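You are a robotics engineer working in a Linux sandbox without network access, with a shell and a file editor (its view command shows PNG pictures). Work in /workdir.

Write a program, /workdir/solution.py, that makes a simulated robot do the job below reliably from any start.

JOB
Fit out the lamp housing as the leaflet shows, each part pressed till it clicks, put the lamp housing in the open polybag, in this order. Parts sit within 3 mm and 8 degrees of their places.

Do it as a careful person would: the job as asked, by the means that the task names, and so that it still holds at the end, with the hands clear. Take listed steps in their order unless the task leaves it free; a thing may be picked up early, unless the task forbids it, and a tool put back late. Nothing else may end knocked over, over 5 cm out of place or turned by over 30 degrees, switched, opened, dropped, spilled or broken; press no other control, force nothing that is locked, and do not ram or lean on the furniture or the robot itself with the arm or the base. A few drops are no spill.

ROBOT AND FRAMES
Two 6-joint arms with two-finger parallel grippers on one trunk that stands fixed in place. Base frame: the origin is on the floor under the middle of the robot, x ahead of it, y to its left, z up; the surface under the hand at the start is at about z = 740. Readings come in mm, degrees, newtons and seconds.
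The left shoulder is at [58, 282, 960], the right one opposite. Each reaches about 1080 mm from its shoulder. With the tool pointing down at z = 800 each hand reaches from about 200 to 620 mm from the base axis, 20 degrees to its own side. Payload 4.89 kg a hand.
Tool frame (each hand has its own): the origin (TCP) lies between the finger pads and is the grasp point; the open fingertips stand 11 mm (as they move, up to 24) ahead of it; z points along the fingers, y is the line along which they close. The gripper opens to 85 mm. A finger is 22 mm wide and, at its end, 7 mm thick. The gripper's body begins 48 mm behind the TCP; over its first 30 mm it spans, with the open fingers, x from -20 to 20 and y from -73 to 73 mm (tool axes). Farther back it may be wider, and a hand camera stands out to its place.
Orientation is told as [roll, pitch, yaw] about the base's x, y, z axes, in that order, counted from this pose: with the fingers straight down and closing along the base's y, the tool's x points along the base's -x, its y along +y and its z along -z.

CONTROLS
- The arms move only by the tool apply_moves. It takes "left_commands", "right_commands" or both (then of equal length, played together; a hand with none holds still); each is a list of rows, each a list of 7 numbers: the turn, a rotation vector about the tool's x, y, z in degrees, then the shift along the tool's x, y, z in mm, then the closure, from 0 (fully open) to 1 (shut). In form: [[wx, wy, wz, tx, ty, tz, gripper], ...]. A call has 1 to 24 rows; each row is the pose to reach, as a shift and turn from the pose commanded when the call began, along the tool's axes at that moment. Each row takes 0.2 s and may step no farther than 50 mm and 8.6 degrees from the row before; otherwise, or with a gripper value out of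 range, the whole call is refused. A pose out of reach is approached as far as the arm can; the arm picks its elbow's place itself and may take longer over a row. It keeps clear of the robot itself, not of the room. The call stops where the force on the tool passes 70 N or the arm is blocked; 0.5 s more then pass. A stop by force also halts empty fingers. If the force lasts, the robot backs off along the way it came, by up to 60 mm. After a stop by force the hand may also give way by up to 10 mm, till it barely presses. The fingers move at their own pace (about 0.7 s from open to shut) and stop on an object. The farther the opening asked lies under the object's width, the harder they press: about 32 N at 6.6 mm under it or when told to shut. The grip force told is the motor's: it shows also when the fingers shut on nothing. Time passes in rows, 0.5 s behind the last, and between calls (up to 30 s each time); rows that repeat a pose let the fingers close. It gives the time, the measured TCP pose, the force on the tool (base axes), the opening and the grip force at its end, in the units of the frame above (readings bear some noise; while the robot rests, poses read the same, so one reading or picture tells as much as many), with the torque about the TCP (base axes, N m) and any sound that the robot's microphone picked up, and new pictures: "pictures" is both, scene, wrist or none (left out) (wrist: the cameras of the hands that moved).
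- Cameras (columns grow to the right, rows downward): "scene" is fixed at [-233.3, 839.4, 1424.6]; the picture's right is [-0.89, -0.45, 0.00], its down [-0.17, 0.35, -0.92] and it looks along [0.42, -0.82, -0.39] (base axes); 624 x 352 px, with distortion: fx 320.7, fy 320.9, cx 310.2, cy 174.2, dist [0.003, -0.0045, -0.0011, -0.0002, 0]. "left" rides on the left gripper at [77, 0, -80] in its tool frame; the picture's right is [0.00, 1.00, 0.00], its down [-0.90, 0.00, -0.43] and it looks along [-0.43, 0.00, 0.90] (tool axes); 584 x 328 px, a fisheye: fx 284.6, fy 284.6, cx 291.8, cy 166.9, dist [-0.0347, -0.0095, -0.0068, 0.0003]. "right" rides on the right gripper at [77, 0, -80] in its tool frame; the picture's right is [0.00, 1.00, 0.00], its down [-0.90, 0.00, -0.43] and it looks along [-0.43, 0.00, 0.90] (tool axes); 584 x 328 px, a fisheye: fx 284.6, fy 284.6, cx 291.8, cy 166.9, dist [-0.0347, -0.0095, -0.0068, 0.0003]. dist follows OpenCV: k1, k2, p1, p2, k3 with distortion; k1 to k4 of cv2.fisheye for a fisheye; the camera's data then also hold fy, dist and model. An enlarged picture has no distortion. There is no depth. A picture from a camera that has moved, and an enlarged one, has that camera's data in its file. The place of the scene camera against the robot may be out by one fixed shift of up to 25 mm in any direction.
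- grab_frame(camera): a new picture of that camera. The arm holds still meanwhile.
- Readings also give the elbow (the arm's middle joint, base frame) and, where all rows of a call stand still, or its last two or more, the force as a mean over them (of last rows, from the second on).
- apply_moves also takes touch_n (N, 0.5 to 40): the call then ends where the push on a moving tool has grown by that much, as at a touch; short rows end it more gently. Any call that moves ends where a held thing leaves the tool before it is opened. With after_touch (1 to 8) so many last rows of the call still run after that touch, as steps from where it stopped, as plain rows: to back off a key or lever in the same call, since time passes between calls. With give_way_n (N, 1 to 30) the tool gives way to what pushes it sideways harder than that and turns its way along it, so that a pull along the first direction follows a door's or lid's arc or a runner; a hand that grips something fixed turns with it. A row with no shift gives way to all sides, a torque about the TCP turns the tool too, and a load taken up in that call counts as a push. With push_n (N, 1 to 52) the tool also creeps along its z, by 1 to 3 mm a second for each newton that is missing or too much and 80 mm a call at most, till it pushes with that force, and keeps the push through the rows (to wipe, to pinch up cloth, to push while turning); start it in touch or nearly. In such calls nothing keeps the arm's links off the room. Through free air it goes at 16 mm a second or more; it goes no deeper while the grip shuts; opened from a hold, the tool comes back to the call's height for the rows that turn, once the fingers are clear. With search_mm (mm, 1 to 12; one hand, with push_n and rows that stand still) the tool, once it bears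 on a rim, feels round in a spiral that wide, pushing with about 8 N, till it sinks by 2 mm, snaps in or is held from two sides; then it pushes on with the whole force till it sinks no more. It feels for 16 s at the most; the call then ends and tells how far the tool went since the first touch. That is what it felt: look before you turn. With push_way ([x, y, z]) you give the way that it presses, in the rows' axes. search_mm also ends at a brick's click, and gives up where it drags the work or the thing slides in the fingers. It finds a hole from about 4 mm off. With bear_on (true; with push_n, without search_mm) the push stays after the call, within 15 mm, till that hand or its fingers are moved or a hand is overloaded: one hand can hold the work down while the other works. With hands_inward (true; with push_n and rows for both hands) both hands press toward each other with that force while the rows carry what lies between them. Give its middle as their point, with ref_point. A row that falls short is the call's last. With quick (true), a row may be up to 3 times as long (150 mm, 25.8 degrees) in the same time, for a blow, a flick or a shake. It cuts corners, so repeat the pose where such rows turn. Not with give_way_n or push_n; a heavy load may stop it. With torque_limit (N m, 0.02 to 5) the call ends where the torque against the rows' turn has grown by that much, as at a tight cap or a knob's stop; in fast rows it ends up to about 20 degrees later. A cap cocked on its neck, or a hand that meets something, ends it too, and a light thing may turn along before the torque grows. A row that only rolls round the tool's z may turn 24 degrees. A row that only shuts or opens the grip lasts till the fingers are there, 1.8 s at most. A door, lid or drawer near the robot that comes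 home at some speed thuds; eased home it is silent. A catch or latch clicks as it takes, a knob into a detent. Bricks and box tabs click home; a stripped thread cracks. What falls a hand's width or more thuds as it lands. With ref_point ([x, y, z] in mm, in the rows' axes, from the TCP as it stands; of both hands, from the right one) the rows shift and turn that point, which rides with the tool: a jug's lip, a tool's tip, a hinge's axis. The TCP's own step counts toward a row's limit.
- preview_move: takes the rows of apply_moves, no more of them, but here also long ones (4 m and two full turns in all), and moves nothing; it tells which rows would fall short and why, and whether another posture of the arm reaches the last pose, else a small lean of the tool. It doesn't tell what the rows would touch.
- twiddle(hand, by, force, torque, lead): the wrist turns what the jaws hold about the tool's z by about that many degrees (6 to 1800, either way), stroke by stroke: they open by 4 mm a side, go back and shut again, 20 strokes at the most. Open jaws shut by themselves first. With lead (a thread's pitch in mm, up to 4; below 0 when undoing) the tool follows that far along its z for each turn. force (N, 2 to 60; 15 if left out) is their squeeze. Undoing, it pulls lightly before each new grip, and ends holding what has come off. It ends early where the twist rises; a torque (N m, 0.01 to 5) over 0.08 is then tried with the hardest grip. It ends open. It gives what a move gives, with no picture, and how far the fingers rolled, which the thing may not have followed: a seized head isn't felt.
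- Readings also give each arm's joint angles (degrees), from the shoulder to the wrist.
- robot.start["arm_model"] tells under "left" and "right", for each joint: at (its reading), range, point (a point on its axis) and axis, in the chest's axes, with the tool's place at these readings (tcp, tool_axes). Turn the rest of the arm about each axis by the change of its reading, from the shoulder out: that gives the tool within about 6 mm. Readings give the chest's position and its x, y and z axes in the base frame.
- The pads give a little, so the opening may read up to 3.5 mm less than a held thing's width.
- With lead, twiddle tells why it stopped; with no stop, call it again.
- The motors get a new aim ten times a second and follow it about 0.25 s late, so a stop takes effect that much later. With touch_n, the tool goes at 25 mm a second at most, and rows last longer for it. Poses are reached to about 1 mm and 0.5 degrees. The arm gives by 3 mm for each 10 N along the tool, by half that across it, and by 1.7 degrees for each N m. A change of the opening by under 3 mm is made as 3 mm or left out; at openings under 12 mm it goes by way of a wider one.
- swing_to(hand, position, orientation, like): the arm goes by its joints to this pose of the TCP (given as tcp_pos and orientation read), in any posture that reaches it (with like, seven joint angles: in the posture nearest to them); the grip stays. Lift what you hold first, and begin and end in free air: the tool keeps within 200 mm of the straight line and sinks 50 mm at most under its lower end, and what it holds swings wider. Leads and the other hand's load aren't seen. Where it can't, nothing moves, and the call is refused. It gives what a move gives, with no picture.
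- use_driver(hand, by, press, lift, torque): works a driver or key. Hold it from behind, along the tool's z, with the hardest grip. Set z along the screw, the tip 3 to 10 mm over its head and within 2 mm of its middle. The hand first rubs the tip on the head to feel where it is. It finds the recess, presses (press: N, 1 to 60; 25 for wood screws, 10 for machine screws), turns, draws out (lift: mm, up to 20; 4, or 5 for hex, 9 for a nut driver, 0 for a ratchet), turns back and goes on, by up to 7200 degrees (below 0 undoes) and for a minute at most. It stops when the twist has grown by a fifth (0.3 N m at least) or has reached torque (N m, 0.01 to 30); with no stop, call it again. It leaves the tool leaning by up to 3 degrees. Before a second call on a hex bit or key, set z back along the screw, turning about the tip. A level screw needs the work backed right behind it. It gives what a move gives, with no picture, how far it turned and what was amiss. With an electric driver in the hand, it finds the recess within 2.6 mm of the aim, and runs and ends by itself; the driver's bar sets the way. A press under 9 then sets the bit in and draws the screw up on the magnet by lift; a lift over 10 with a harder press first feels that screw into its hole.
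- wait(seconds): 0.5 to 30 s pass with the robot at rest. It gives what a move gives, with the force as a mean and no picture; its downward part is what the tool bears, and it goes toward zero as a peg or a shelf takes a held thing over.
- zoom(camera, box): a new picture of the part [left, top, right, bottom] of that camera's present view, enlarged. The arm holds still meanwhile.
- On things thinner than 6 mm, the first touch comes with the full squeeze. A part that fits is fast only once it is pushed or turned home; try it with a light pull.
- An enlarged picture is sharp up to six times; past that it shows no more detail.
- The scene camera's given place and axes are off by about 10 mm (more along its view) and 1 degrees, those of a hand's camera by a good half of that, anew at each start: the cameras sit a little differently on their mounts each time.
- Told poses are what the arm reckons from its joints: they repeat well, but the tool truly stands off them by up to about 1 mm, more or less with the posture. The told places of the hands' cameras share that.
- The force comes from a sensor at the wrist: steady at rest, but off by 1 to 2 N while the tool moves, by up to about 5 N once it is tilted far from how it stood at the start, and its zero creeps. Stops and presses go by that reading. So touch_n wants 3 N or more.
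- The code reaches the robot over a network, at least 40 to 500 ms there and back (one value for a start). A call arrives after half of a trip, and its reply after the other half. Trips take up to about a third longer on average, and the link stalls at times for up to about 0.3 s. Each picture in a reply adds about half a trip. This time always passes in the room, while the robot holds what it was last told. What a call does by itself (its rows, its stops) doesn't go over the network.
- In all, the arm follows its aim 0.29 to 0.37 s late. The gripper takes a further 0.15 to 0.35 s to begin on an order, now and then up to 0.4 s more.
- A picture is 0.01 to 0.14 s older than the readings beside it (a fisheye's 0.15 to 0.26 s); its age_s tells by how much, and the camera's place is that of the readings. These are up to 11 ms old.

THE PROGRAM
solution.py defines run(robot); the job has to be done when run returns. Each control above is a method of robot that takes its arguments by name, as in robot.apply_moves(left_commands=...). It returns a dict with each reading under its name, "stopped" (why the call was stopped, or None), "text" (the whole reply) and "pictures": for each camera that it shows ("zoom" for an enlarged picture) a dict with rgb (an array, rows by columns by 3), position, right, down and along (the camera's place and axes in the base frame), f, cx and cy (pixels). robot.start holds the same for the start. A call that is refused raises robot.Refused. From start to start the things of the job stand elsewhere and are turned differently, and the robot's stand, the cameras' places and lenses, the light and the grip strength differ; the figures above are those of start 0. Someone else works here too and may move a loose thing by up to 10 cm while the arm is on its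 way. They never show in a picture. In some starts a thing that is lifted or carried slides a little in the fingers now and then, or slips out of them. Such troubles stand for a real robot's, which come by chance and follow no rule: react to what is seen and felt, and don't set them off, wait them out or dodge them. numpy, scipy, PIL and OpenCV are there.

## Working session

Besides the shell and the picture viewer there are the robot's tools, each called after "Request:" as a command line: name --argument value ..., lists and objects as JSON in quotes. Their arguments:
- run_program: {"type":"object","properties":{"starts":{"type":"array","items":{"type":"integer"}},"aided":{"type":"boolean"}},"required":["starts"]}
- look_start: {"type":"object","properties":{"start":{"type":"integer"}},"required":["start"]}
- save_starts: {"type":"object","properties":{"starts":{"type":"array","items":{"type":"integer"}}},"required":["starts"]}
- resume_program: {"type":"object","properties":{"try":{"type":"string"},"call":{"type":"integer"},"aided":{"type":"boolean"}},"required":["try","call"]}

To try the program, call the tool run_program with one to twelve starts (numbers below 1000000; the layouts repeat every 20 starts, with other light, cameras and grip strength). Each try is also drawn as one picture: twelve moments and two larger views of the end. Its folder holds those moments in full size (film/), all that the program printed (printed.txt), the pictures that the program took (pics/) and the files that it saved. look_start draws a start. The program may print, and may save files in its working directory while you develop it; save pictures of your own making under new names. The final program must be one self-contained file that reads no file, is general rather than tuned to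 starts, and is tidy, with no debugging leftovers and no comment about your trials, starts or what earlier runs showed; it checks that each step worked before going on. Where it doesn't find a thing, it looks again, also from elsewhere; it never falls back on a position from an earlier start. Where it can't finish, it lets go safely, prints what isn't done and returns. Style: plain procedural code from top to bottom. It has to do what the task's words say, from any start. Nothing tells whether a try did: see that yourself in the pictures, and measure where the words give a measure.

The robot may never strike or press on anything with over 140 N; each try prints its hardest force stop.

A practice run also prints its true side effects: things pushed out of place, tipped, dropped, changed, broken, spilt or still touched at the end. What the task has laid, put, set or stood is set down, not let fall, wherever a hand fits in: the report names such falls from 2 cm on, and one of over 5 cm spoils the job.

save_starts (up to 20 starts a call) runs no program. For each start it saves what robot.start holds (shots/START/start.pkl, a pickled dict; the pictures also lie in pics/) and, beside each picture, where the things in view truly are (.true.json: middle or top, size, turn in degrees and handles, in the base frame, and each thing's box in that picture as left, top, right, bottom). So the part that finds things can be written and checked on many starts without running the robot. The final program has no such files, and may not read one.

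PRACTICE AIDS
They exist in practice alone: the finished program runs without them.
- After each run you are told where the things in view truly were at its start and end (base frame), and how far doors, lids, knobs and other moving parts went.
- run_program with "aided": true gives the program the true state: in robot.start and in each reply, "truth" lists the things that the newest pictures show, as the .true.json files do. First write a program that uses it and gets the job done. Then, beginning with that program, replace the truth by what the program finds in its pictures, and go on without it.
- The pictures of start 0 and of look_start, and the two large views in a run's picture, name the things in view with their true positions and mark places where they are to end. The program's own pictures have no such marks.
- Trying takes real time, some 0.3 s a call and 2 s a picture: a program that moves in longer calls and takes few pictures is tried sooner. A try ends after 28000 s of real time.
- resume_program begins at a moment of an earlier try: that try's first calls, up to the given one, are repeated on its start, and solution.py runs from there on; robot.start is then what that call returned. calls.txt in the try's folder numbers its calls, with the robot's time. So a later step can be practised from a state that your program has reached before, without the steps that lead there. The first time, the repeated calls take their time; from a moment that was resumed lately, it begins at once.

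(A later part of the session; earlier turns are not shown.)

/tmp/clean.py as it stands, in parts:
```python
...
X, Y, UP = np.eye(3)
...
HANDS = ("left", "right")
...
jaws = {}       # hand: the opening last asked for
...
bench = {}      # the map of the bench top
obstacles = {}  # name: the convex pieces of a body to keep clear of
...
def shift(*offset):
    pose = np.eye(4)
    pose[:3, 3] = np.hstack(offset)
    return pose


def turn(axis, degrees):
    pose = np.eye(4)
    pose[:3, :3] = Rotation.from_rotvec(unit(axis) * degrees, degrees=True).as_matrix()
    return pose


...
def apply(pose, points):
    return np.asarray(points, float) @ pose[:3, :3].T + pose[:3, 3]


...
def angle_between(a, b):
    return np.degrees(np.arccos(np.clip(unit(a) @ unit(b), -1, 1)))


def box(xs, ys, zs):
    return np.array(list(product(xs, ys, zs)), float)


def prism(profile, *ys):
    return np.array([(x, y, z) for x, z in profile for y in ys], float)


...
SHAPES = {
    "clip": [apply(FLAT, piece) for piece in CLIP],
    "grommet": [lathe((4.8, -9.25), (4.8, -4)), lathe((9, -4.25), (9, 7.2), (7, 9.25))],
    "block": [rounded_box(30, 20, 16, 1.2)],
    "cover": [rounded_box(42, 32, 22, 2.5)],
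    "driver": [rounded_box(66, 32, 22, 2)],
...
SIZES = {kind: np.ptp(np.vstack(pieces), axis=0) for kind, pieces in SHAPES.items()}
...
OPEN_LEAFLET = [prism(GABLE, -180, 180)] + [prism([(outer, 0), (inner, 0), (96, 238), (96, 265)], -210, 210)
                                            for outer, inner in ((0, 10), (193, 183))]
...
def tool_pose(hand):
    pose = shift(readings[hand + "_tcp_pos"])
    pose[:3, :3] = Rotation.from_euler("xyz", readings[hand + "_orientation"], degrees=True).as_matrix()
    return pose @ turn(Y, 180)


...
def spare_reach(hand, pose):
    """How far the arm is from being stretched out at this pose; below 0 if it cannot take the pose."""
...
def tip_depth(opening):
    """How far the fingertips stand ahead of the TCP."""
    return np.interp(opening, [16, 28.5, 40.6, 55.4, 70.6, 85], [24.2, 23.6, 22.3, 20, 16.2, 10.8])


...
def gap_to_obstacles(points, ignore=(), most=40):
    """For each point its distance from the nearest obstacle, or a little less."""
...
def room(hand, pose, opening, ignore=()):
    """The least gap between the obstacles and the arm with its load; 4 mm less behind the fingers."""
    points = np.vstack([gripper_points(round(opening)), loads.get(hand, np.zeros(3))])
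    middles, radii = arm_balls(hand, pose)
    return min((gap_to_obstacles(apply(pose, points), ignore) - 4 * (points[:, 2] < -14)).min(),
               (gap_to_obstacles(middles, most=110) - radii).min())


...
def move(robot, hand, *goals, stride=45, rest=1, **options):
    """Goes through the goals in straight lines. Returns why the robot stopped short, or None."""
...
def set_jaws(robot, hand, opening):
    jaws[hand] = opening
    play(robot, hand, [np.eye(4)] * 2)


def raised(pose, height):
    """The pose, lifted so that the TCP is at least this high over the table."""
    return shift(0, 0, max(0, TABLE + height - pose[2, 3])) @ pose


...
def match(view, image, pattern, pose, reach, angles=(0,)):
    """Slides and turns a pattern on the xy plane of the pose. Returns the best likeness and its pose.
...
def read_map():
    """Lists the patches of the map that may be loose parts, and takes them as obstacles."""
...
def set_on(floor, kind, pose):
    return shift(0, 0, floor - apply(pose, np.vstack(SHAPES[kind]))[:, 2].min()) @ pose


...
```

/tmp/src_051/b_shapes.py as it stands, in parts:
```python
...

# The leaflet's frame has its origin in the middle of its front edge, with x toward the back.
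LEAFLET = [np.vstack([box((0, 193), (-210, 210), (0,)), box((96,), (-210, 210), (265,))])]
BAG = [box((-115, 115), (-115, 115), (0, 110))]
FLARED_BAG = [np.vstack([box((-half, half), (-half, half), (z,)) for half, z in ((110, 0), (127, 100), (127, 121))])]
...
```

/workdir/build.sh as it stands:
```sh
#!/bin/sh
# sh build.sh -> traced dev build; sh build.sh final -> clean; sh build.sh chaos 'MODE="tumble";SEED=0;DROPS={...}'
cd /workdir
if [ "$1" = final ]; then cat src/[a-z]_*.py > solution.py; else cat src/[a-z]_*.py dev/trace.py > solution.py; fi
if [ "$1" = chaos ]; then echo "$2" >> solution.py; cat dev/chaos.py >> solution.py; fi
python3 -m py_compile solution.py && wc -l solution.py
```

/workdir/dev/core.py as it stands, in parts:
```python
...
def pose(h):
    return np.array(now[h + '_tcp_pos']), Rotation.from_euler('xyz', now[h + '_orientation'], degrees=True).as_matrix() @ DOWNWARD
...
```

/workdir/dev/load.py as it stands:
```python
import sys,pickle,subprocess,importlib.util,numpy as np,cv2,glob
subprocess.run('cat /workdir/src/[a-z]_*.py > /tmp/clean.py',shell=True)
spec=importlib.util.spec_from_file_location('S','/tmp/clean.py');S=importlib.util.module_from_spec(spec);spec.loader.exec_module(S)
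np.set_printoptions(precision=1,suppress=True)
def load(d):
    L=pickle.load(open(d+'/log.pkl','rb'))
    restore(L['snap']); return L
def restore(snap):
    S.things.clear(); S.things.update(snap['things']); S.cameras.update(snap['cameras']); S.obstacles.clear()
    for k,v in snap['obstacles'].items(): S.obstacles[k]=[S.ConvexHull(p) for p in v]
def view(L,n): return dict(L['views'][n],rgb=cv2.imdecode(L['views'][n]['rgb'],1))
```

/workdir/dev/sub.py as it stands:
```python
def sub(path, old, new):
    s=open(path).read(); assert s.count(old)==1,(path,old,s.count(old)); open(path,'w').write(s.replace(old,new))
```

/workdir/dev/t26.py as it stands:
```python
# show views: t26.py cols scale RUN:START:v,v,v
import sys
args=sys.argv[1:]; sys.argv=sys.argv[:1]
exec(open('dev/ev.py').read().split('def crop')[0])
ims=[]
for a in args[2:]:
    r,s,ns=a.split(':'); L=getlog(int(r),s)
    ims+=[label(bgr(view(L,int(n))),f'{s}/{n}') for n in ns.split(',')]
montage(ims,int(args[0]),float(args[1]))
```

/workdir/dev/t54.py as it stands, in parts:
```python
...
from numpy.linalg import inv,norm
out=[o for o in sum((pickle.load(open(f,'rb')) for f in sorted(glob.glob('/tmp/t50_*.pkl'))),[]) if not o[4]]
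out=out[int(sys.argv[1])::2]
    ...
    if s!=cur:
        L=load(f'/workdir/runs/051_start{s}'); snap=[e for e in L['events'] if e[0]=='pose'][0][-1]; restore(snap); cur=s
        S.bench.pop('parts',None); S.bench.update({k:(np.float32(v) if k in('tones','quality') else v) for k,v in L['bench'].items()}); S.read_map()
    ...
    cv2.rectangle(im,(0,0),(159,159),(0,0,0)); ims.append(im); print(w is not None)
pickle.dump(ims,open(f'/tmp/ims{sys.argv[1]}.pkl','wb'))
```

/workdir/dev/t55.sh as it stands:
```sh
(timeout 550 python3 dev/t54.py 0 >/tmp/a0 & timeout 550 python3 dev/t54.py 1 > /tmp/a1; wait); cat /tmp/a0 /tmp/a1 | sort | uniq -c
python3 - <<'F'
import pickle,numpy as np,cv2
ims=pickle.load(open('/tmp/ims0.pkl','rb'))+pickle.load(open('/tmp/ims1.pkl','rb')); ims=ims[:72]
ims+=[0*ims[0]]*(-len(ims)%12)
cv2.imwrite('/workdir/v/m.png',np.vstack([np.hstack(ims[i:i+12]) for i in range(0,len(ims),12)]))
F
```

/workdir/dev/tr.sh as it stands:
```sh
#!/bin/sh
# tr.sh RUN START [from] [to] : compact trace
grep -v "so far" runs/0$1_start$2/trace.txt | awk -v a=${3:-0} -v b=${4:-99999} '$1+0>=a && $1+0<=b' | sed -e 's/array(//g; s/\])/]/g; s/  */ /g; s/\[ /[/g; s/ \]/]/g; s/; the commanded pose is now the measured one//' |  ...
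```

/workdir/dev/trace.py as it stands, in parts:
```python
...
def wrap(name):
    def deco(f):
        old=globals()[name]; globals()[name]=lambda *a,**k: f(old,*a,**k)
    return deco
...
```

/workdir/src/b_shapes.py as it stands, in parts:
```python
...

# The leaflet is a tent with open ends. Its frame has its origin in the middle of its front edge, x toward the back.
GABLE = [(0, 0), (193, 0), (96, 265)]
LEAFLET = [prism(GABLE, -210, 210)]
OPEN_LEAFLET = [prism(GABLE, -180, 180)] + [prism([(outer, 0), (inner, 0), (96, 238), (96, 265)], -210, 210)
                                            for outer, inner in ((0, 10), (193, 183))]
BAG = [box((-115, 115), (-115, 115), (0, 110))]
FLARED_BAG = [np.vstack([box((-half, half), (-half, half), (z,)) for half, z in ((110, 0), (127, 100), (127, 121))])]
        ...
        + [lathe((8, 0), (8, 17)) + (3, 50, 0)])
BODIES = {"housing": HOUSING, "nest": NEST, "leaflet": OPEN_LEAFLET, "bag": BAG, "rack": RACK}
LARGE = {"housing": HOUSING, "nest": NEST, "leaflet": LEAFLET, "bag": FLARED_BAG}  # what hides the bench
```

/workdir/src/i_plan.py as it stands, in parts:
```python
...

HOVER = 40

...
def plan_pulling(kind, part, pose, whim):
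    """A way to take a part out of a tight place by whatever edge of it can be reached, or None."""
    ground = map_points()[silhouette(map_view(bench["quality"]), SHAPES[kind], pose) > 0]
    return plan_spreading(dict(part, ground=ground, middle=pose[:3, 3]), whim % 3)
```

```bash
cd /workdir && W=150 sh dev/tr.sh 52 1 | grep -v -E "housing True|deck clear" | grep -B4 -A12 "NO PLAN"
```

```text
 [0.2 -0.2 0.8] 4N
 403.2 ! left [762.2 -6.5 811.] F [-1.0, 1.4, 13.5] o 13.6 ['heard: snap']
 404.6 press [0.1 -0.6 -1.] F [-1.5, 0.5, 7.4]
 430.8 pose clip right 0.91 ([654.4, -56.3, 743.3], [-19., 0., -98.], 90) views [40, 41, 42] call 169
 430.8 NO PLAN
 430.8 SPREAD [654. -56.] view 42 right width 19 cost -0.61 at [651. -37.] to [772. 105.]
 457.9 TAKE FAILED o 28.7 grip N 0.0 missed [0. 0. 0.] call 177
 483.6 pose clip right 0.92 ([655.7, -60.3, 743.3], [-19., -0., -98.], 111) views [47, 48, 49] call 190
 483.6 plan right cost 15.2 close y tilt 36 open +10 roll 0 to [772. 105.] next left
 509.2 take o 13.6 grip N 30.2 missed [0.5 0. -0.1] call 199
 [0.7 -0.2 -1.5] 
 554.0 pose clip left 0.90 ([772.1, 105.7, 743.3], [-19., -0., -98.], -67) views [52, 53, 54] call 215
 554.0 plan left cost 4.8 close y tilt 50 open +10 roll 108 to [747. 230.] next right
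 575.7 take o 13.6 grip N 29.4 missed [-0. 0. 0.8] call 223
 [-0. 0.1 0.6] 
 613.3 pose clip right 0.90 ([737.4, 230.5, 744.1], [-0., -0., 100.], -7) views [57, 58, 59] call 237
 613.3 plan right cost 1.0 close y tilt 23 open +10 SEAT 1
```

```bash
cd /workdir && python3 dev/t25.py 52:1:40 2>&1 | head -4; cp v/m.png v/m2.png; python3 dev/t26.py 4 0.6 52:1:39,40,41,43; python3 - <<'E'
import cv2,numpy as np
a=cv2.imread('/workdir/v/m2.png'); b=cv2.imread('/workdir/v/m.png'); b=cv2.resize(b,None,fx=a.shape[0]/b.shape[0]*.7,fy=a.shape[0]/b.shape[0]*.7)
b=np.vstack([b,np.zeros((a.shape[0]-b.shape[0],b.shape[1],3),np.uint8)]); cv2.imwrite('/workdir/v/m.png',np.hstack([a,b]))
E
```

```text
52:1:40 clip part 4 [654.38 -56.35 743.29] housing [762.65 -99.59]
720 [('0.2', 'table', '36', '16.3', 'left'), ('0.2', 'table', '36', '16.3', 'right'), ('0.0', 'table', '36', '18.3', 'left')]
plan None 1.5803580284118652
Traceback (most recent call last):
```

View /workdir/v/m.png

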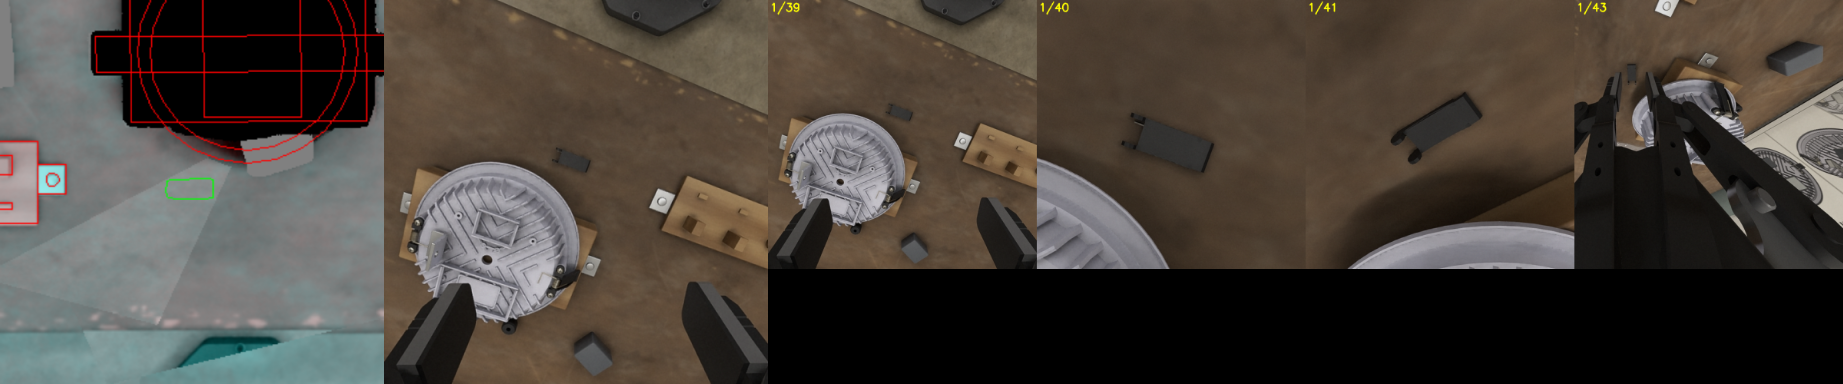

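```bash
cd /workdir && sh build.sh && sed -n 58,66p runs/051_start172/calls.txt
```

```text
1784 solution.py
58 148.1 s apply_moves
59 150.6 s apply_moves
60 152.8 s apply_moves
61 154.9 s apply_moves
62 158.3 s apply_moves
63 158.7 s zoom
64 161.8 s apply_moves
65 162.2 s zoom
66 165.6 s apply_moves
```

Request:
resume_program --try "051_start172" --call 62

```text
start 172: the program crashed; ended at 158 s after 0 calls; force stops 0; side effects: none; picture: runs/053_start172/film.png
truly, at the start (base frame, mm): spring clip middle [716.0, 443.0, 747.0], turned -87.0 degrees; spring clip middle [374.0, 306.0, 747.0], turned 178.0 degrees; cable grommet middle [554.0, 214.0, 749.0], turned 139.0 degrees; terminal block middle [636.0, 208.0, 748.0], turned 136.0 degrees; terminal cover middle [617.0, 313.0, 751.0], turned -146.0 degrees; lamp driver middle [558.0, 463.0, 751.0], turned 95.0 degrees; lamp housing middle [562.0, 50.0, 802.0], turned -90.0 degrees; open polybag middle [562.0, -240.0, 779.0]
truly, at the end (base frame, mm): spring clip middle [768.0, 372.0, 745.0], turned 169.0 degrees; spring clip middle [374.0, 306.0, 747.0], turned 178.0 degrees; cable grommet middle [554.0, 214.0, 749.0], turned 139.0 degrees; terminal block middle [636.0, 208.0, 748.0], turned 136.0 degrees; terminal cover middle [617.0, 313.0, 751.0], turned -146.0 degrees; lamp driver middle [558.0, 463.0, 751.0], turned 95.0 degrees; lamp housing middle [562.0, 50.0, 802.0], turned -90.0 degrees; open polybag middle [562.0, -240.0, 779.0]; leaflet middle [852.0, 165.0, 873.0], turned -84.0 degrees
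Traceback (most recent call last):
  File "solution.py", line 1686, in <lambda>
    old=globals()[name]; globals()[name]=lambda *a,**k: f(old,*a,**k)
                                                        ~^^^^^^^^^^^^
  File "solution.py", line 1781, in _
    try: old(robot)
         ~~~^^^^^^^
  File "solution.py", line 1656, in run
    begin(robot)
    ~~~~~^^^^^^^
  File "solution.py", line 479, in begin
    picture = robot.start["pictures"][hand]
              ~~~~~~~~~~~~~~~~~~~~~~~^^^^^^
KeyError: 'left'
```

```bash
cd /workdir && cat >> dev/trace.py <<'E'
@wrap('begin')
def _(old,robot):
    if 'left' not in (robot.start.get('pictures') or {}):
        robot.start['pictures']={h:robot.grab_frame(camera=h)['pictures'][h] for h in HANDS}
        old(robot); jaws.update({h:robot.start[h+'_opening'] for h in HANDS})
        for h in HANDS: move(robot,h,raised(tool_pose(h),330)); set_jaws(robot,h,85)
    else: old(robot)
E
sh build.sh
```

```text
1791 solution.py
```

Request:
resume_program --try "051_start172" --call 62

```text
start 172: the program ran to its end; ended at 2062 s after 808 calls; force stops 0; side effects: none; picture: runs/054_start172/film.png
truly, at the start (base frame, mm): spring clip middle [716.0, 443.0, 747.0], turned -87.0 degrees; spring clip middle [374.0, 306.0, 747.0], turned 178.0 degrees; cable grommet middle [554.0, 214.0, 749.0], turned 139.0 degrees; terminal block middle [636.0, 208.0, 748.0], turned 136.0 degrees; terminal cover middle [617.0, 313.0, 751.0], turned -146.0 degrees; lamp driver middle [558.0, 463.0, 751.0], turned 95.0 degrees; lamp housing middle [562.0, 50.0, 802.0], turned -90.0 degrees; open polybag middle [562.0, -240.0, 779.0]
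truly, at the end (base frame, mm): spring clip middle [751.0, 363.0, 746.0], turned 169.0 degrees; spring clip middle [564.0, 126.0, 794.0], turned 90.0 degrees; cable grommet middle [674.0, 256.0, 749.0], turned 101.0 degrees; terminal block middle [694.0, 106.0, 748.0], turned 0.0 degrees; terminal cover middle [671.0, 181.0, 751.0], turned 0.0 degrees; lamp driver middle [568.0, 230.0, 751.0], turned 45.0 degrees; lamp housing middle [563.0, 49.0, 802.0], turned -91.0 degrees; open polybag middle [562.0, -240.0, 779.0]
Not done: fitting the clip, fitting the grommet, fitting the block, fitting the cover, fitting the driver, bagging the housing
```

```bash
cd /workdir && W=170 sh dev/tr.sh 54 172 | grep -v -E "housing True|deck clear" | head -50
```

```text
 201.5 bag 0.83 [565.5 -248.2] -1 view 1
 262.4 bag 0.84 [562.6 -237.2] -1 view 1
 262.4 survey True {'housing': ([562.0, 50.0], 0), 'nest': ([562.0, 50.0], 0), 'leaflet': ([758.0, 155.0], 6), 'bag': ([563.0, -237.0], -1), 'rack': ([460.0, 292.0], 0)} 
 288.6 pose clip left 0.93 ([373.6, 306.9, 746.9], [0., 100., 0.], -134) views [19, 20, 21] call 54
 288.6 plan left cost 4.0 close x tilt 0 open +10 roll 50 to [672. 380.] next left
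 311.6 take o 40.6 grip N 35.0 missed [0.6 0. -0.1] call 62
 [0.1 -0. 0.3] 
 345.5 pose clip left 0.90 ([674.5, 383.4, 744.1], [0., 0., 100.], -11) views [24, 25, 26] call 75
 345.5 plan left cost 0.0 close y tilt 24 open +10 SEAT 0
 366.5 take o 13.7 grip N 34.8 missed [-0.3 0. -0.2] call 83
 [-0.4 -0.3 6.5] 5N [1.6 0.1 1.] 7N
 407.0 ! left [564.3 144.8 811.3] F [-3.9, -0.2, 16.9] o 13.7 ['heard: snap']
 408.6 press [1.4 0.1 -0.4] F [-1.4, 0.1, 4.9]
 428.1 pose clip left 0.86 ([768.7, 374. , 744.1], [0., -0., 100.], 171) views [30, 31, 32] call 116
 428.1 plan left cost 17.4 close x tilt 45 open +10 roll 0 to [547. 355.] next left
 433.7 RISK 20 left [731. 372. 866.] [731. 372. 866.] [771. 389. 805.] room 8 at 9/19 reach 154 cpu 1.0
 452.2 ! left [772.2 389.3 766.5] F [0.3, 0.7, -0.8] o 0.0 ['stopped in row 2 (left hand): the held thing left the tool']
 456.7 TAKE FAILED o 49.5 grip N 0.1 missed [0. -0. 0.] call 125
 456.7 RISK 291 left [770. 389. 808.] [620. 389. 808.] [554. 55. 944.] room -4 at 2/75 reach 166 cpu 0.3
 515.9 NO VIEWPOINT ('left', [636.1, 48.8, 747.], 220, 0, 56, True)
 541.0 pose clip left 0.47 ([559.2, 215.6, 743.3], [-19., -0., -98.], 42) views [53, 54, 55] call 168
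 547.4 SPREAD [557. 215.] view 56 left width 19 cost -0.83 at [556. 210.] to [697. -20.]
 566.4 take o 17.6 grip N 34.5 missed [-0.5 0. -0.1] call 177
 [0.2 0. 0.4] 
 621.5 pose clip right 0.47 ([697.2, -17.6, 743.3], [-19., -0., -98.], -5) views [62, 63, 64] call 199
 662.7 pose clip right 0.50 ([693.9, -18.1, 744.1], [-0., -0., 100.], -26) views [69, 70, 71] call 214
 698.4 SPREAD [620. 314.] view 76 left width 37 cost -0.74 at [626. 318.] to [697. 105.]
 720.9 take o 32.0 grip N 34.7 missed [0.1 0. 0.5] call 235
 [0.3 -0.5 0.2] 
 786.0 pose clip left 0.56 ([699.8, 114.2, 744.1], [0., 0., 100.], -179) views [87, 88, 89] call 265
 803.7 SPREAD [638. 209.] view 94 left width 23 cost -0.95 at [638. 209.] to [572. 255.]
 826.3 take o 19.9 grip N 34.9 missed [0.1 0. -0.1] call 282
 [0.1 0.4 0.1] 
 909.0 NO VIEWPOINT ('left', [635.8, 48.6, 747.], 220, 0, 56, True)
 941.0 pose clip right 0.48 ([696.9, -17.7, 743.3], [-19., -0., -98.], -4) views [115, 116, 117] call 333
 949.2 SPREAD [696. -18.] view 118 right width 19 cost -0.80 at [695. -23.] to [647. 205.]
 970.3 take o 17.6 grip N 34.8 missed [-0.1 0. -0.3] call 342
 [-0.2 0.1 0.1] 
1046.8 pose clip left 0.47 ([648.9, 208.3, 743.3], [-19., 0., -98.], -4) views [128, 129, 130] call 371
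1076.9 pose clip left 0.48 ([648. , 212.5, 744.6], [5., 0., -100.], -119) views [135, 136, 137] call 384
1084.2 SPREAD [703. 105.] view 138 left width 35 cost -0.83 at [701. 106.] to [697. -20.]
1102.6 take o 31.6 grip N 34.6 missed [0.2 0. 0.2] call 393
 [0.5 0.1 5.] 
1144.1 pose clip left 0.47 ([646. , 205.7, 743.3], [-19., 0., -98.], 98) views [144, 145, 146] call 413
1199.0 NO VIEWPOINT ('left', [635.3, 49.5, 747.], 220, 0, 56, True)
1208.2 SPREAD [575. 257.] view 161 left width 21 cost -1.07 at [576. 258.] to [697. 105.]
1226.2 take o 19.9 grip N 34.6 missed [0.3 0. -0.2] call 450
 [0.1 0.4 -0.1] 
1292.7 pose clip left 0.16 ([565.3, 462.7, 746.9], [0., 100., -0.], 85) views [172, 173, 174] call 479
1316.0 SPREAD [561. 465.] view 179 left width 38 cost -0.74 at [559. 481.] to [572. 230.]
```

```bash
cd /workdir && cat > dev/t56.py <<'E'
# success of takes by grip family
import glob,re,collections,numpy as np
st=collections.defaultdict(lambda:[0,0,[]])
for f in sorted(glob.glob('runs/0[3-9][0-9]_start*/trace.txt')):
    key=None; moved=False; slip=False
    for l in open(f):
        m=re.match(r"\s*[\d.]+ pose (\w+) \w+ [\d.]+ \(array\(\[([^\]]*)\]\), array\(\[([^\]]*)\]",l)
        if m:
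            kind=m.group(1); up=np.array(m.group(3).split(','),float); i=np.argmax(abs(up)); top='+-'[int(up[i]<0)]+'xyz'[i]+('~' if abs(up[i])<97 else '')
            if kind!='clip' and i<2: top=top[1:]
            if kind=='clip' and i==1: top=top[1:]
        m=re.search(r"plan \w+ cost ([\d.]+) close (\w) tilt (\d+) open \+(\d+) (\w+ \d+)",l)
        if m: key=(kind,top,'close '+m.group(2),'seat' if 'SEAT' in m.group(5) else 'carry' if m.group(5)=='roll 0' else 'roll'); moved=slip=False
        if 'SPREAD' in l: key=('spread',)
        if 'NOT THERE' in l: moved=True
        if 'left the tool' in l: slip=True
        if key and (' take o' in l or 'TAKE FAILED' in l):
            if not moved:
                bad='FAILED' in l or slip; st[key][int(bad)]+=1
                if bad: st[key][2].append(f[5:-10].replace('_start',':'))
            key=None
for k in sorted(st): print(k,st[k][0],st[k][1],sorted(set(st[k][2]))[:8])
E
python3 dev/t56.py; python3 - <<'E'
import sys; sys.path.insert(0,'/workdir/dev')
from load import *
P=S.set_on(0,'clip',np.eye(4))
for p in S.SHAPES['clip'][-3:]: print(S.apply(P,p)[::2][:,[0,2]].tolist().__repr__()[:0],S.apply(P,p)[::2][:,[0,2]].round(1).tolist())
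print(S.SIZES['clip'])
E
```

```text
('block', '+z', 'close x', 'carry') 1 0 []
('block', '+z', 'close x', 'seat') 138 0 []
('block', '+z', 'close y', 'carry') 7 0 []
('block', '-z', 'close x', 'carry') 1 0 []
('block', '-z', 'close x', 'roll') 2 0 []
('block', 'y', 'close x', 'roll') 3 0 []
('block', 'y', 'close z', 'carry') 1 0 []
('clip', '+z', 'close x', 'carry') 0 1 ['054:172']
('clip', '+z', 'close y', 'carry') 9 0 []
('clip', '+z', 'close y', 'seat') 349 1 ['043:126']
('clip', '+z~', 'close y', 'carry') 5 0 []
('clip', '-z', 'close y', 'carry') 40 1 ['051:178']
('clip', '-z', 'close y', 'roll') 71 46 ['034:61', '036:12', '046:148', '051:171']
('clip', 'y', 'close x', 'carry') 2 0 []
('clip', 'y', 'close x', 'roll') 268 5 ['034:69', '038:13', '041:102', '041:105', '042:115']
('clip', 'y', 'close z', 'carry') 7 7 ['034:67', '038:13', '041:105', '041:107']
('cover', '+z', 'close x', 'seat') 138 0 []
('cover', '-z', 'close x', 'carry') 2 0 []
('cover', '-z', 'close x', 'roll') 4 0 []
('cover', 'x', 'close y', 'roll') 1 0 []
('cover', 'x', 'close z', 'carry') 1 0 []
('cover', 'y', 'close x', 'carry') 1 0 []
('cover', 'y', 'close x', 'roll') 6 0 []
('cover', 'y', 'close z', 'carry') 1 0 []
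('driver', '+z', 'close x', 'seat') 122 0 []
('driver', '+z', 'close y', 'carry') 8 0 []
('grommet', '+z', 'close x', 'seat') 145 1 ['048:2']
('grommet', '-z', 'close x', 'roll') 3 0 []
('grommet', 'x', 'close y', 'carry') 2 0 []
('grommet', 'x', 'close y', 'roll') 17 0 []
('grommet', 'x', 'close z', 'carry') 6 0 []
('grommet', 'x~', 'close y', 'roll') 3 0 []
('spread',) 262 257 ['036:16', '036:5', '037:1', '037:3', '037:6', '037:8', '038:13', '039:1']
 [[-12.9, 4.9], [-12.7, 6.5], [1.7, 4.0], [1.5, 2.4]]
 [[1.5, 2.4], [1.7, 4.0], [13.5, 2.3], [16.2, 1.7], [17.6, 0.0], [13.1, 0.2]]
 [[16.2, 1.7], [19.5, 3.0], [19.3, 1.1], [17.6, 0.0]]
[38.8 13.8  7.9]
```

```bash
cd /workdir && cat >> src/i_plan.py <<'E'
def plan_drag(kind, part, pose, whim):
    """A way to drag a part into the open under the shut fingertips: the hand, the first pose and the last, or None."""
    body = apply(pose, np.vstack(SHAPES[kind]))
    tips = box((-11, 11), (-7, 7), (tip_depth(0),))
    ways = []
    for swing in range(0, 360, 15):
        pull = shift(apply(turn(UP, swing), DRAG * X))
        gaps = [gap_to_obstacles(body + share * pull[:3, 3], ["table", part["name"]]).min() for share in (0, 0.3, 1)]
        outward = np.max((body - pose[:3, 3]) @ pull[:3, 3]) / DRAG - 4
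        for lean, spin, share in product((15, 30, 45, 60), range(0, 360, 90), (0, 0.5, 1)):
            tool = turn(UP, swing) @ turn(Y, 180 + lean) @ turn(UP, spin)
            edge = np.mean(sorted(apply(tool, tips), key=lambda corner: corner[2])[:2], axis=0)
            spot = pose[:3, 3] + share * outward * pull[:3, 3] / DRAG
            tool = shift(np.array([*spot[:2], body[:, 2].max()]) - edge) @ tool
            if gaps[0] - 1 < gaps[1] and gaps[0] + 12 < gaps[2]:
                ways.append((lean / 60 + share - gaps[2] / 20, tool, pull @ tool))
    for (_, first, last), hand in product(sorted(ways, key=lambda way: way[0])[whim % 3::3], HANDS):
        if all(spare_reach(hand, end) > 4 and room(hand, end, 0, [part["name"]]) > 1 for end in (first, last)):
            return hand, first, last
    return None


E
sed -i 's/^HOVER = 40$/HOVER = 40\nDRAG = 45/' src/i_plan.py; tail -32 src/i_plan.py | head -14
cat > dev/t57.py <<'E'
# drags on the no-grip cases
import sys,time; sys.path.insert(0,'/workdir/dev')
from load import *
from numpy.linalg import inv,norm
out=[o for o in sum((pickle.load(open(f,'rb')) for f in sorted(glob.glob('/tmp/t50_*.pkl'))),[]) if not o[4]]
out=out[int(sys.argv[1])::2]
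cur=None; ims=[]
for s,kind,k,gap,_,P in out:
    if s!=cur:
        L=load(f'/workdir/runs/051_start{s}'); snap=[e for e in L['events'] if e[0]=='pose'][0][-1]; restore(snap); cur=s
        S.bench.pop('parts',None); S.bench.update({k:(np.float32(v) if k in('tones','quality') else v) for k,v in L['bench'].items()}); S.read_map()
        for n in [n for n in S.obstacles if n.startswith('part')]: del S.obstacles[n]
    w=S.plan_drag(kind,{'name':'','floor':740.},P,0); pull=S.plan_pulling(kind,{'name':'','floor':740.},P,0)
    im=np.full((160,160,3),255,np.uint8); px=lambda p: np.int32((p[:,:2]-P[:2,3])[:,::-1]*-1.6+80)
    for name in ('housing','nest','bag','leaflet'):
        for h in S.obstacles[name][:2 if name=='nest' else 1]: cv2.polylines(im,[cv2.convexHull(px(h.points))],True,(0,0,255) if name!='housing' else (0,160,0))
    for p in S.SHAPES[kind]: cv2.fillConvexPoly(im,cv2.convexHull(px(S.apply(P,p))),(150,150,150))
    if w:
        T=w[1]; q=S.apply(T,S.box((-11,11),(-7,7),(24.2,))); q=q[np.argsort(q[:,2])]
        cv2.polylines(im,[cv2.convexHull(px(q))],True,(255,100,0)); cv2.polylines(im,[px(q[:2])],False,(255,0,0),2); m=q[:2].mean(0)
        cv2.polylines(im,[px(np.array([m,m+(w[2]-T)[:3,3]]))],False,(255,0,255))
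        cv2.putText(im,'%.0f'%(S.angle_between(T[:3,2],-S.UP)),(2,12),0,.4,(0,0,0))
    cv2.rectangle(im,(0,0),(159,159),(0,0,0)); ims.append(im); print('drag',w is not None,'pull',pull is not None)
pickle.dump(ims,open(f'/tmp/ims{sys.argv[1]}.pkl','wb'))
E
sed 's/t54/t57/g' dev/t55.sh > dev/t58.sh; time sh dev/t58.sh
```

```text
                    return dict(way, hand=hand, goal=goal)
    return None


def plan_pulling(kind, part, pose, whim):
    """A way to take a part out of a tight place by whatever edge of it can be reached, or None."""
    ground = map_points()[silhouette(map_view(bench["quality"]), SHAPES[kind], pose) > 0]
    return plan_spreading(dict(part, ground=ground, middle=pose[:3, 3]), whim % 3)


def plan_drag(kind, part, pose, whim):
    """A way to drag a part into the open under the shut fingertips: the hand, the first pose and the last, or None."""
    body = apply(pose, np.vstack(SHAPES[kind]))
    tips = box((-11, 11), (-7, 7), (tip_depth(0),))
     29 drag False pull False
     28 drag False pull True
      5 drag True pull False
     31 drag True pull True
real	1m7.174s
user	1m59.909s
sys	0m1.876s
```

View /workdir/v/m.png

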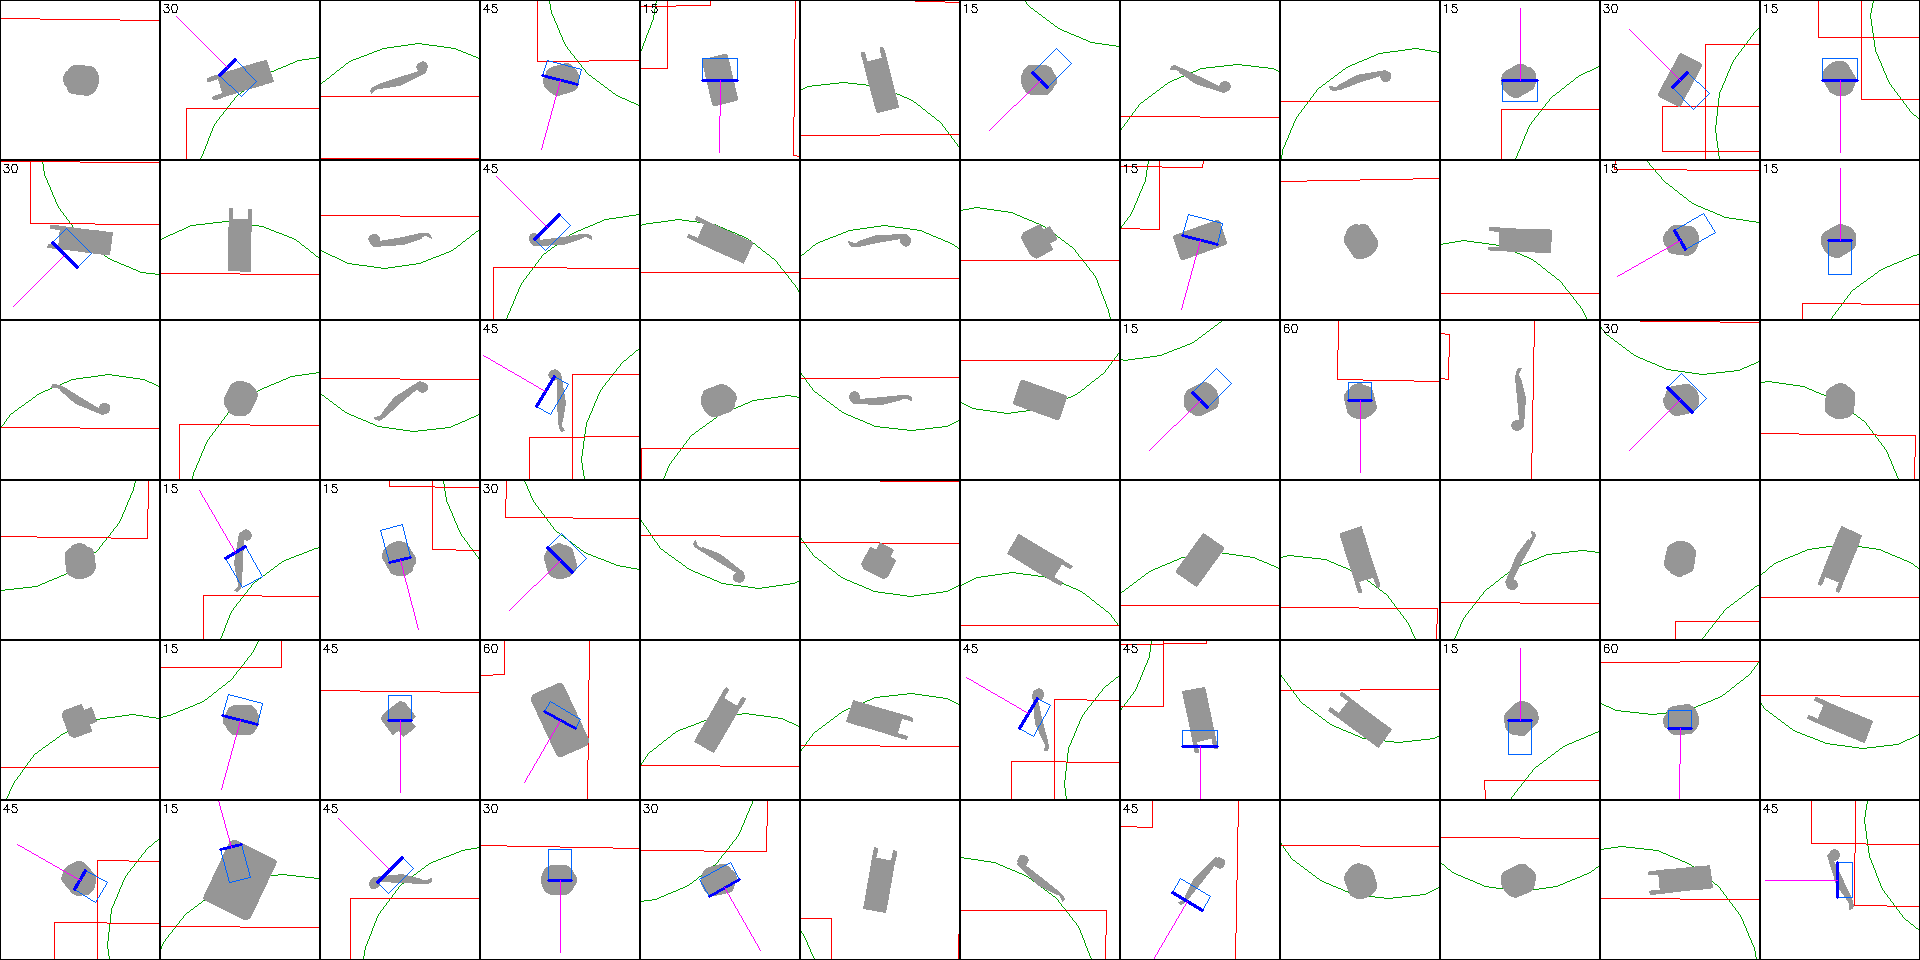

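```bash
cd /workdir && python3 - <<'E'
import sys,re; sys.path.insert(0,'/workdir/dev')
from sub import sub
s=open('src/i_plan.py').read(); s=s[:s.index('def plan_drag')].replace('\nDRAG = 45',''); open('src/i_plan.py','w').write(s)
sub('src/b_shapes.py','''# The leaflet is a tent with open ends. Its frame has its origin in the middle of its front edge, x toward the back.
GABLE = [(0, 0), (193, 0), (96, 265)]
LEAFLET = [prism(GABLE, -210, 210)]
OPEN_LEAFLET = [prism(GABLE, -180, 180)] + [prism([(outer, 0), (inner, 0), (96, 238), (96, 265)], -210, 210)
                                            for outer, inner in ((0, 10), (193, 183))]
''','''# The leaflet's frame has its origin in the middle of its front edge, with x toward the back.
LEAFLET = [prism([(0, 0), (193, 0), (96, 265)], -210, 210)]
''')
sub('src/b_shapes.py','"leaflet": OPEN_LEAFLET','"leaflet": LEAFLET')
E
diff -r /tmp/src_051 src; W=150 sh dev/tr.sh 46 148 | grep -v -E "housing True|deck clear" | head -24;  W=150 sh dev/tr.sh 41 107 | grep -v -E "housing True|deck clear" | grep -A3 "close z" | head -24
```

```text
diff -r /tmp/src_051/b_shapes.py src/b_shapes.py
45c45
< LEAFLET = [np.vstack([box((0, 193), (-210, 210), (0,)), box((96,), (-210, 210), (265,))])]
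---
> LEAFLET = [prism([(0, 0), (193, 0), (96, 265)], -210, 210)]
54c54
< LARGE = ("housing", "nest", "leaflet", "bag")
---
> LARGE = {"housing": HOUSING, "nest": NEST, "leaflet": LEAFLET, "bag": FLARED_BAG}  # what hides the bench
diff -r /tmp/src_051/f_fit.py src/f_fit.py
46c46
<     for name in LARGE:
---
>     for name, pieces in LARGE.items():
48d47
<             pieces = FLARED_BAG if name == "bag" else BODIES[name]
diff -r /tmp/src_051/i_plan.py src/i_plan.py
155c155
<             cost += strain(hand, way, way["pose"], [part["name"]])
---
>             cost += (1 + 2 * whim) * strain(hand, way, way["pose"], [part["name"]])
172c172
<         for x, lean in product(np.arange(body[:, 0].min(), body[:, 0].max(), 4), (0, -30, 30)):
---
>         for x, lean in product(np.arange(body[:, 0].min(), body[:, 0].max() + 2, 4), (0, 30, 50)):
176,179c176,179
<             tips = np.array([x - lean / 4, across.min() + width / 2, 1.5 + abs(lean) / 5])
<             ways.append({"pose": pose, "grip": frame(tips - tip_depth(width / 2) * z, Y, z), "body": body[::20],
<                          "width": width, "opening": width + 10,
<                          "cost": (width - length + abs(lean)) / 60 - len(along) / (length * width)})
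---
>             tips = np.array([x - lean / 4, across.min() + width / 2, 1.5 + 11 * np.sin(np.radians(lean))])
>             ways += [{"pose": pose, "grip": frame(tips - tip_depth(width / 2) * z, closing, z), "body": body[::20],
>                       "width": width, "opening": width + 10,
>                       "cost": (width - length + lean) / 60 - len(along) / (length * width)} for closing in (Y, -Y)]
193a194,199
> 
> 
> def plan_pulling(kind, part, pose, whim):
>     """A way to take a part out of a tight place by whatever edge of it can be reached, or None."""
>     ground = map_points()[silhouette(map_view(bench["quality"]), SHAPES[kind], pose) > 0]
>     return plan_spreading(dict(part, ground=ground, middle=pose[:3, 3]), whim % 3)
diff -r /tmp/src_051/l_job.py src/l_job.py
62c62,63
<         way = part and plan_move(kind, part, pose, seats, search["hand"], failures)
---
>         way = part and (plan_move(kind, part, pose, seats, search["hand"], failures)
>                         or plan_pulling(kind, part, pose, setbacks))
87c88
<         search.update(near=left_at, last=left_at, hand=way["next hand"])
---
>         search.update(near=left_at, last=left_at, hand=way.get("next hand", way["hand"]))
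 29.8 bag 0.86 [617.7 -332.] 0 view 1
 85.7 bag 0.84 [609.2 -336.6] 0 view 1
 85.7 survey True {'housing': ([611.0, -50.0], 0), 'nest': ([611.0, -50.0], 0), 'leaflet': ([828.0, -5.0], 3), 'bag': ([609.0, -337.0], 0), 'rack': ([
 111.2 pose clip left 0.91 ([670.1, 189. , 746.9], [0., 100., -0.], 118) views [19, 20, 21] call 50
 111.2 plan left cost 4.0 close x tilt 0 open +10 roll 50 to [696. 105.] next left
 136.5 take o 40.3 grip N 30.3 missed [-0.2 0. 0.5] call 59
 [0. -0.1 1.1] 
 170.9 pose clip left 0.89 ([698.9, 106.2, 744.1], [-0., 0., 100.], -28) views [24, 25, 26] call 73
 170.9 plan left cost 0.0 close y tilt 23 open +10 SEAT 0
 190.4 take o 13.5 grip N 29.2 missed [-0.1 0. -0.6] call 81
 [-0.3 -0.1 0.2] 3N
 218.6 ! left [612.4 44.5 810.8] F [0.4, 0.7, 15.3] o 13.5 ['heard: snap']
 219.9 press [0. -0.3 -1.5] F [0.5, -1.5, 6.8]
 240.0 pose clip left 0.92 ([497.3, 320.7, 746.9], [0., 100., -0.], -164) views [30, 31, 32] call 109
 240.0 plan left cost 4.0 close x tilt 0 open +10 roll 50 to [696. 105.] next left
 262.6 take o 40.3 grip N 29.9 missed [0.2 0. -0.2] call 117
 268.2 ! left [681.2 133.3 821.8] F [-0.3, 1.2, -1.0] o 0.0 ['stopped in row 22 (left hand): the held thing left the tool']
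 288.3 pose clip left 0.90 ([649.7, 142.8, 743.3], [-19., -0., -98.], 50) views [35, 36, 37] call 128
 288.3 plan left cost 13.5 close y tilt 14 open +10 roll 0 to [721. 80.] next left
 312.9 take o 13.5 grip N 29.4 missed [-0.3 0. 0.2] call 137
 [0.6 -0.3 2.2] 
 341.1 pose clip left 0.89 ([721.9, 79.9, 743.3], [-19., 0., -98.], 110) views [40, 41, 42] call 150
 341.1 plan left cost 4.3 close y tilt 34 open +10 roll 108 to [646. 130.] next left
 362.5 TAKE FAILED o 23.9 grip N 0.1 missed [0. 0. 0.] call 159
 125.0 plan left cost 12.5 close z tilt 0 open +10 roll 0 to [697. 230.] next left
 149.3 TAKE FAILED o 18.0 grip N 0.1 missed [0. 0. 0.] call 59
 173.7 pose clip left 0.92 ([783.7, 194.3, 746.9], [0., 100., -0.], 108) views [27, 28, 29] call 72
 173.7 plan left cost 6.1 close x tilt 0 open +5 roll 50 to [697. 230.] next left
```

```bash
cd /workdir && W=150 sh dev/tr.sh 46 148 340 520 | grep -v -E "housing True|deck clear" | head -14; for a in "34 67" "38 13" "41 105" "41 107"; do echo == $a; W=150 sh dev/tr.sh $a | grep -v -E "housing True|deck clear" | grep -B1 -A3 "close z" | head -12; done; python3 dev/t26.py 4 0.6 46:148:40,41,42,43 41:107:19,20,21,22
```

```text
 341.1 pose clip left 0.89 ([721.9, 79.9, 743.3], [-19., 0., -98.], 110) views [40, 41, 42] call 150
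 341.1 plan left cost 4.3 close y tilt 34 open +10 roll 108 to [646. 130.] next left
 362.5 TAKE FAILED o 23.9 grip N 0.1 missed [0. 0. 0.] call 159
 395.9 pose clip left 0.87 ([717.9, 77.7, 743.3], [-19., 0., -98.], 110) views [48, 49, 50] call 174
 395.9 plan left cost 5.1 close y tilt 34 open +10 roll 108 to [646. 130.] next left
 415.6 take o 13.5 grip N 29.7 missed [-0.7 0. 0.6] call 182
 [-0.2 0.8 -1.1] 
 447.9 pose clip left 0.89 ([644.1, 138.6, 744.1], [-0., 0., 100.], -71) views [53, 54, 55] call 195
 447.9 plan left cost 0.5 close y tilt 23 open +10 SEAT 1
 469.1 take o 13.5 grip N 29.7 missed [-0.3 0. 0.1] call 203
 [0.3 0.2 0.6] 6N
 503.8 ! left [611.4 -143.3 810.5] F [-1.9, 1.4, 17.5] o 13.5 ['heard: snap']
 505.1 press [-0.1 0. -1.1] F [0.5, -0.5, 7.7]
== 34 67
 100.2 pose clip left 0.92 ([781.4, 193.5, 746.9], [0., 100., -0.], 117) views [19, 20, 21] call 50
 100.2 plan left cost 12.5 close z tilt 0 open +10 roll 0 to [697. 280.] next left
 121.2 TAKE FAILED o 17.8 grip N 0.0 missed [0. 0. 0.] call 59
 134.6 pose clip left 0.91 ([781.5, 193.2, 746.9], [0., 100., -0.], 108) views [24, 25, 26] call 67
 134.6 plan left cost 9.1 close x tilt 10 open +5 roll 54 to [697. 280.] next left
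== 38 13
 613.8 pose clip right 0.92 ([732.8, -2.9, 746.9], [0., -100., 0.], 10) views [81, 82, 83] call 274
 613.8 plan right cost 12.5 close z tilt 0 open +10 roll 0 to [748. 105.] next left
 635.4 TAKE FAILED o 18.0 grip N 0.2 missed [0. 0. 0.] call 283
 667.8 pose clip right 0.93 ([732.7, -2.9, 746.9], [-0., -100., 0.], 19) views [89, 90, 91] call 298
 667.8 plan right cost 5.1 close x tilt 10 open +10 roll 48 to [473. 105.] next left
== 41 105
 285.4 pose clip left 0.93 ([791.9, 316.9, 746.9], [0., 100., 0.], 84) views [38, 39, 40] call 130
 285.4 plan left cost 16.1 close z tilt 25 open +10 roll 0 to [672. 355.] next left
 310.0 TAKE FAILED o 17.9 grip N 0.0 missed [0. 0. 0.] call 139
 332.8 pose clip left 0.93 ([791.1, 316.2, 746.9], [0., 100., 0.], 75) views [46, 47, 48] call 152
 332.8 plan left cost 15.8 close z tilt 25 open +10 roll 0 to [672. 330.] next left
 355.5 TAKE FAILED o 17.9 grip N 0.1 missed [0. 0. 0.] call 161
 378.1 pose clip left 0.94 ([790.3, 316.3, 746.9], [-0., 100., -0.], 66) views [54, 55, 56] call 174
 378.1 plan left cost 19.5 close z tilt 45 open +10 roll 0 to [672. 330.] next left
 402.5 TAKE FAILED o 17.9 grip N 0.0 missed [-0. -0. -0.] call 183
 425.8 pose clip left 0.94 ([790.1, 316.1, 746.9], [-0., 100., -0.], 56) views [62, 63, 64] call 196
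 425.8 plan left cost 18.3 close z tilt 45 open +10 roll 0 to [672. 330.] next left
 449.9 TAKE FAILED o 17.9 grip N 0.0 missed [-0. -0. -0.] call 205
== 41 107
 125.0 pose clip left 0.92 ([782.9, 194.4, 746.9], [0., 100., -0.], 118) views [19, 20, 21] call 50
 125.0 plan left cost 12.5 close z tilt 0 open +10 roll 0 to [697. 230.] next left
 149.3 TAKE FAILED o 18.0 grip N 0.1 missed [0. 0. 0.] call 59
 173.7 pose clip left 0.92 ([783.7, 194.3, 746.9], [0., 100., -0.], 108) views [27, 28, 29] call 72
 173.7 plan left cost 6.1 close x tilt 0 open +5 roll 50 to [697. 230.] next left
```

View /workdir/v/m.png

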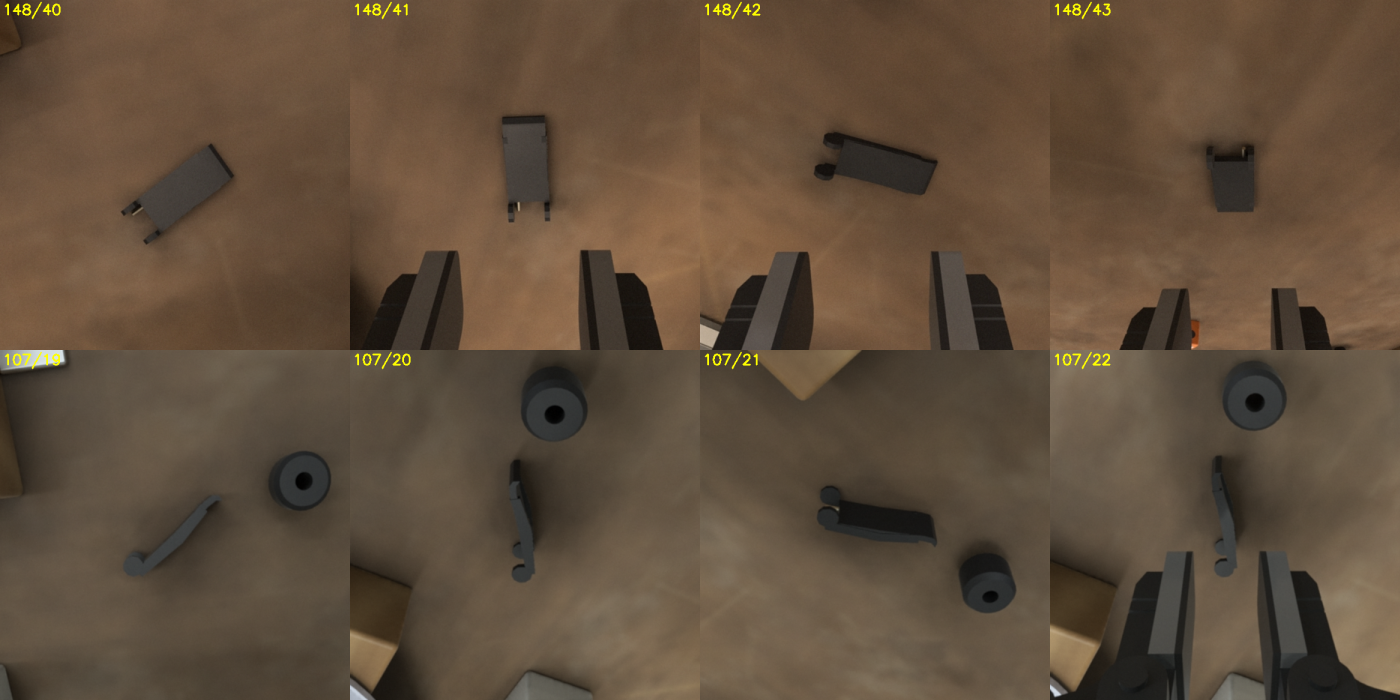

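```bash
cd /workdir && sh build.sh
```

```text
1788 solution.py
```

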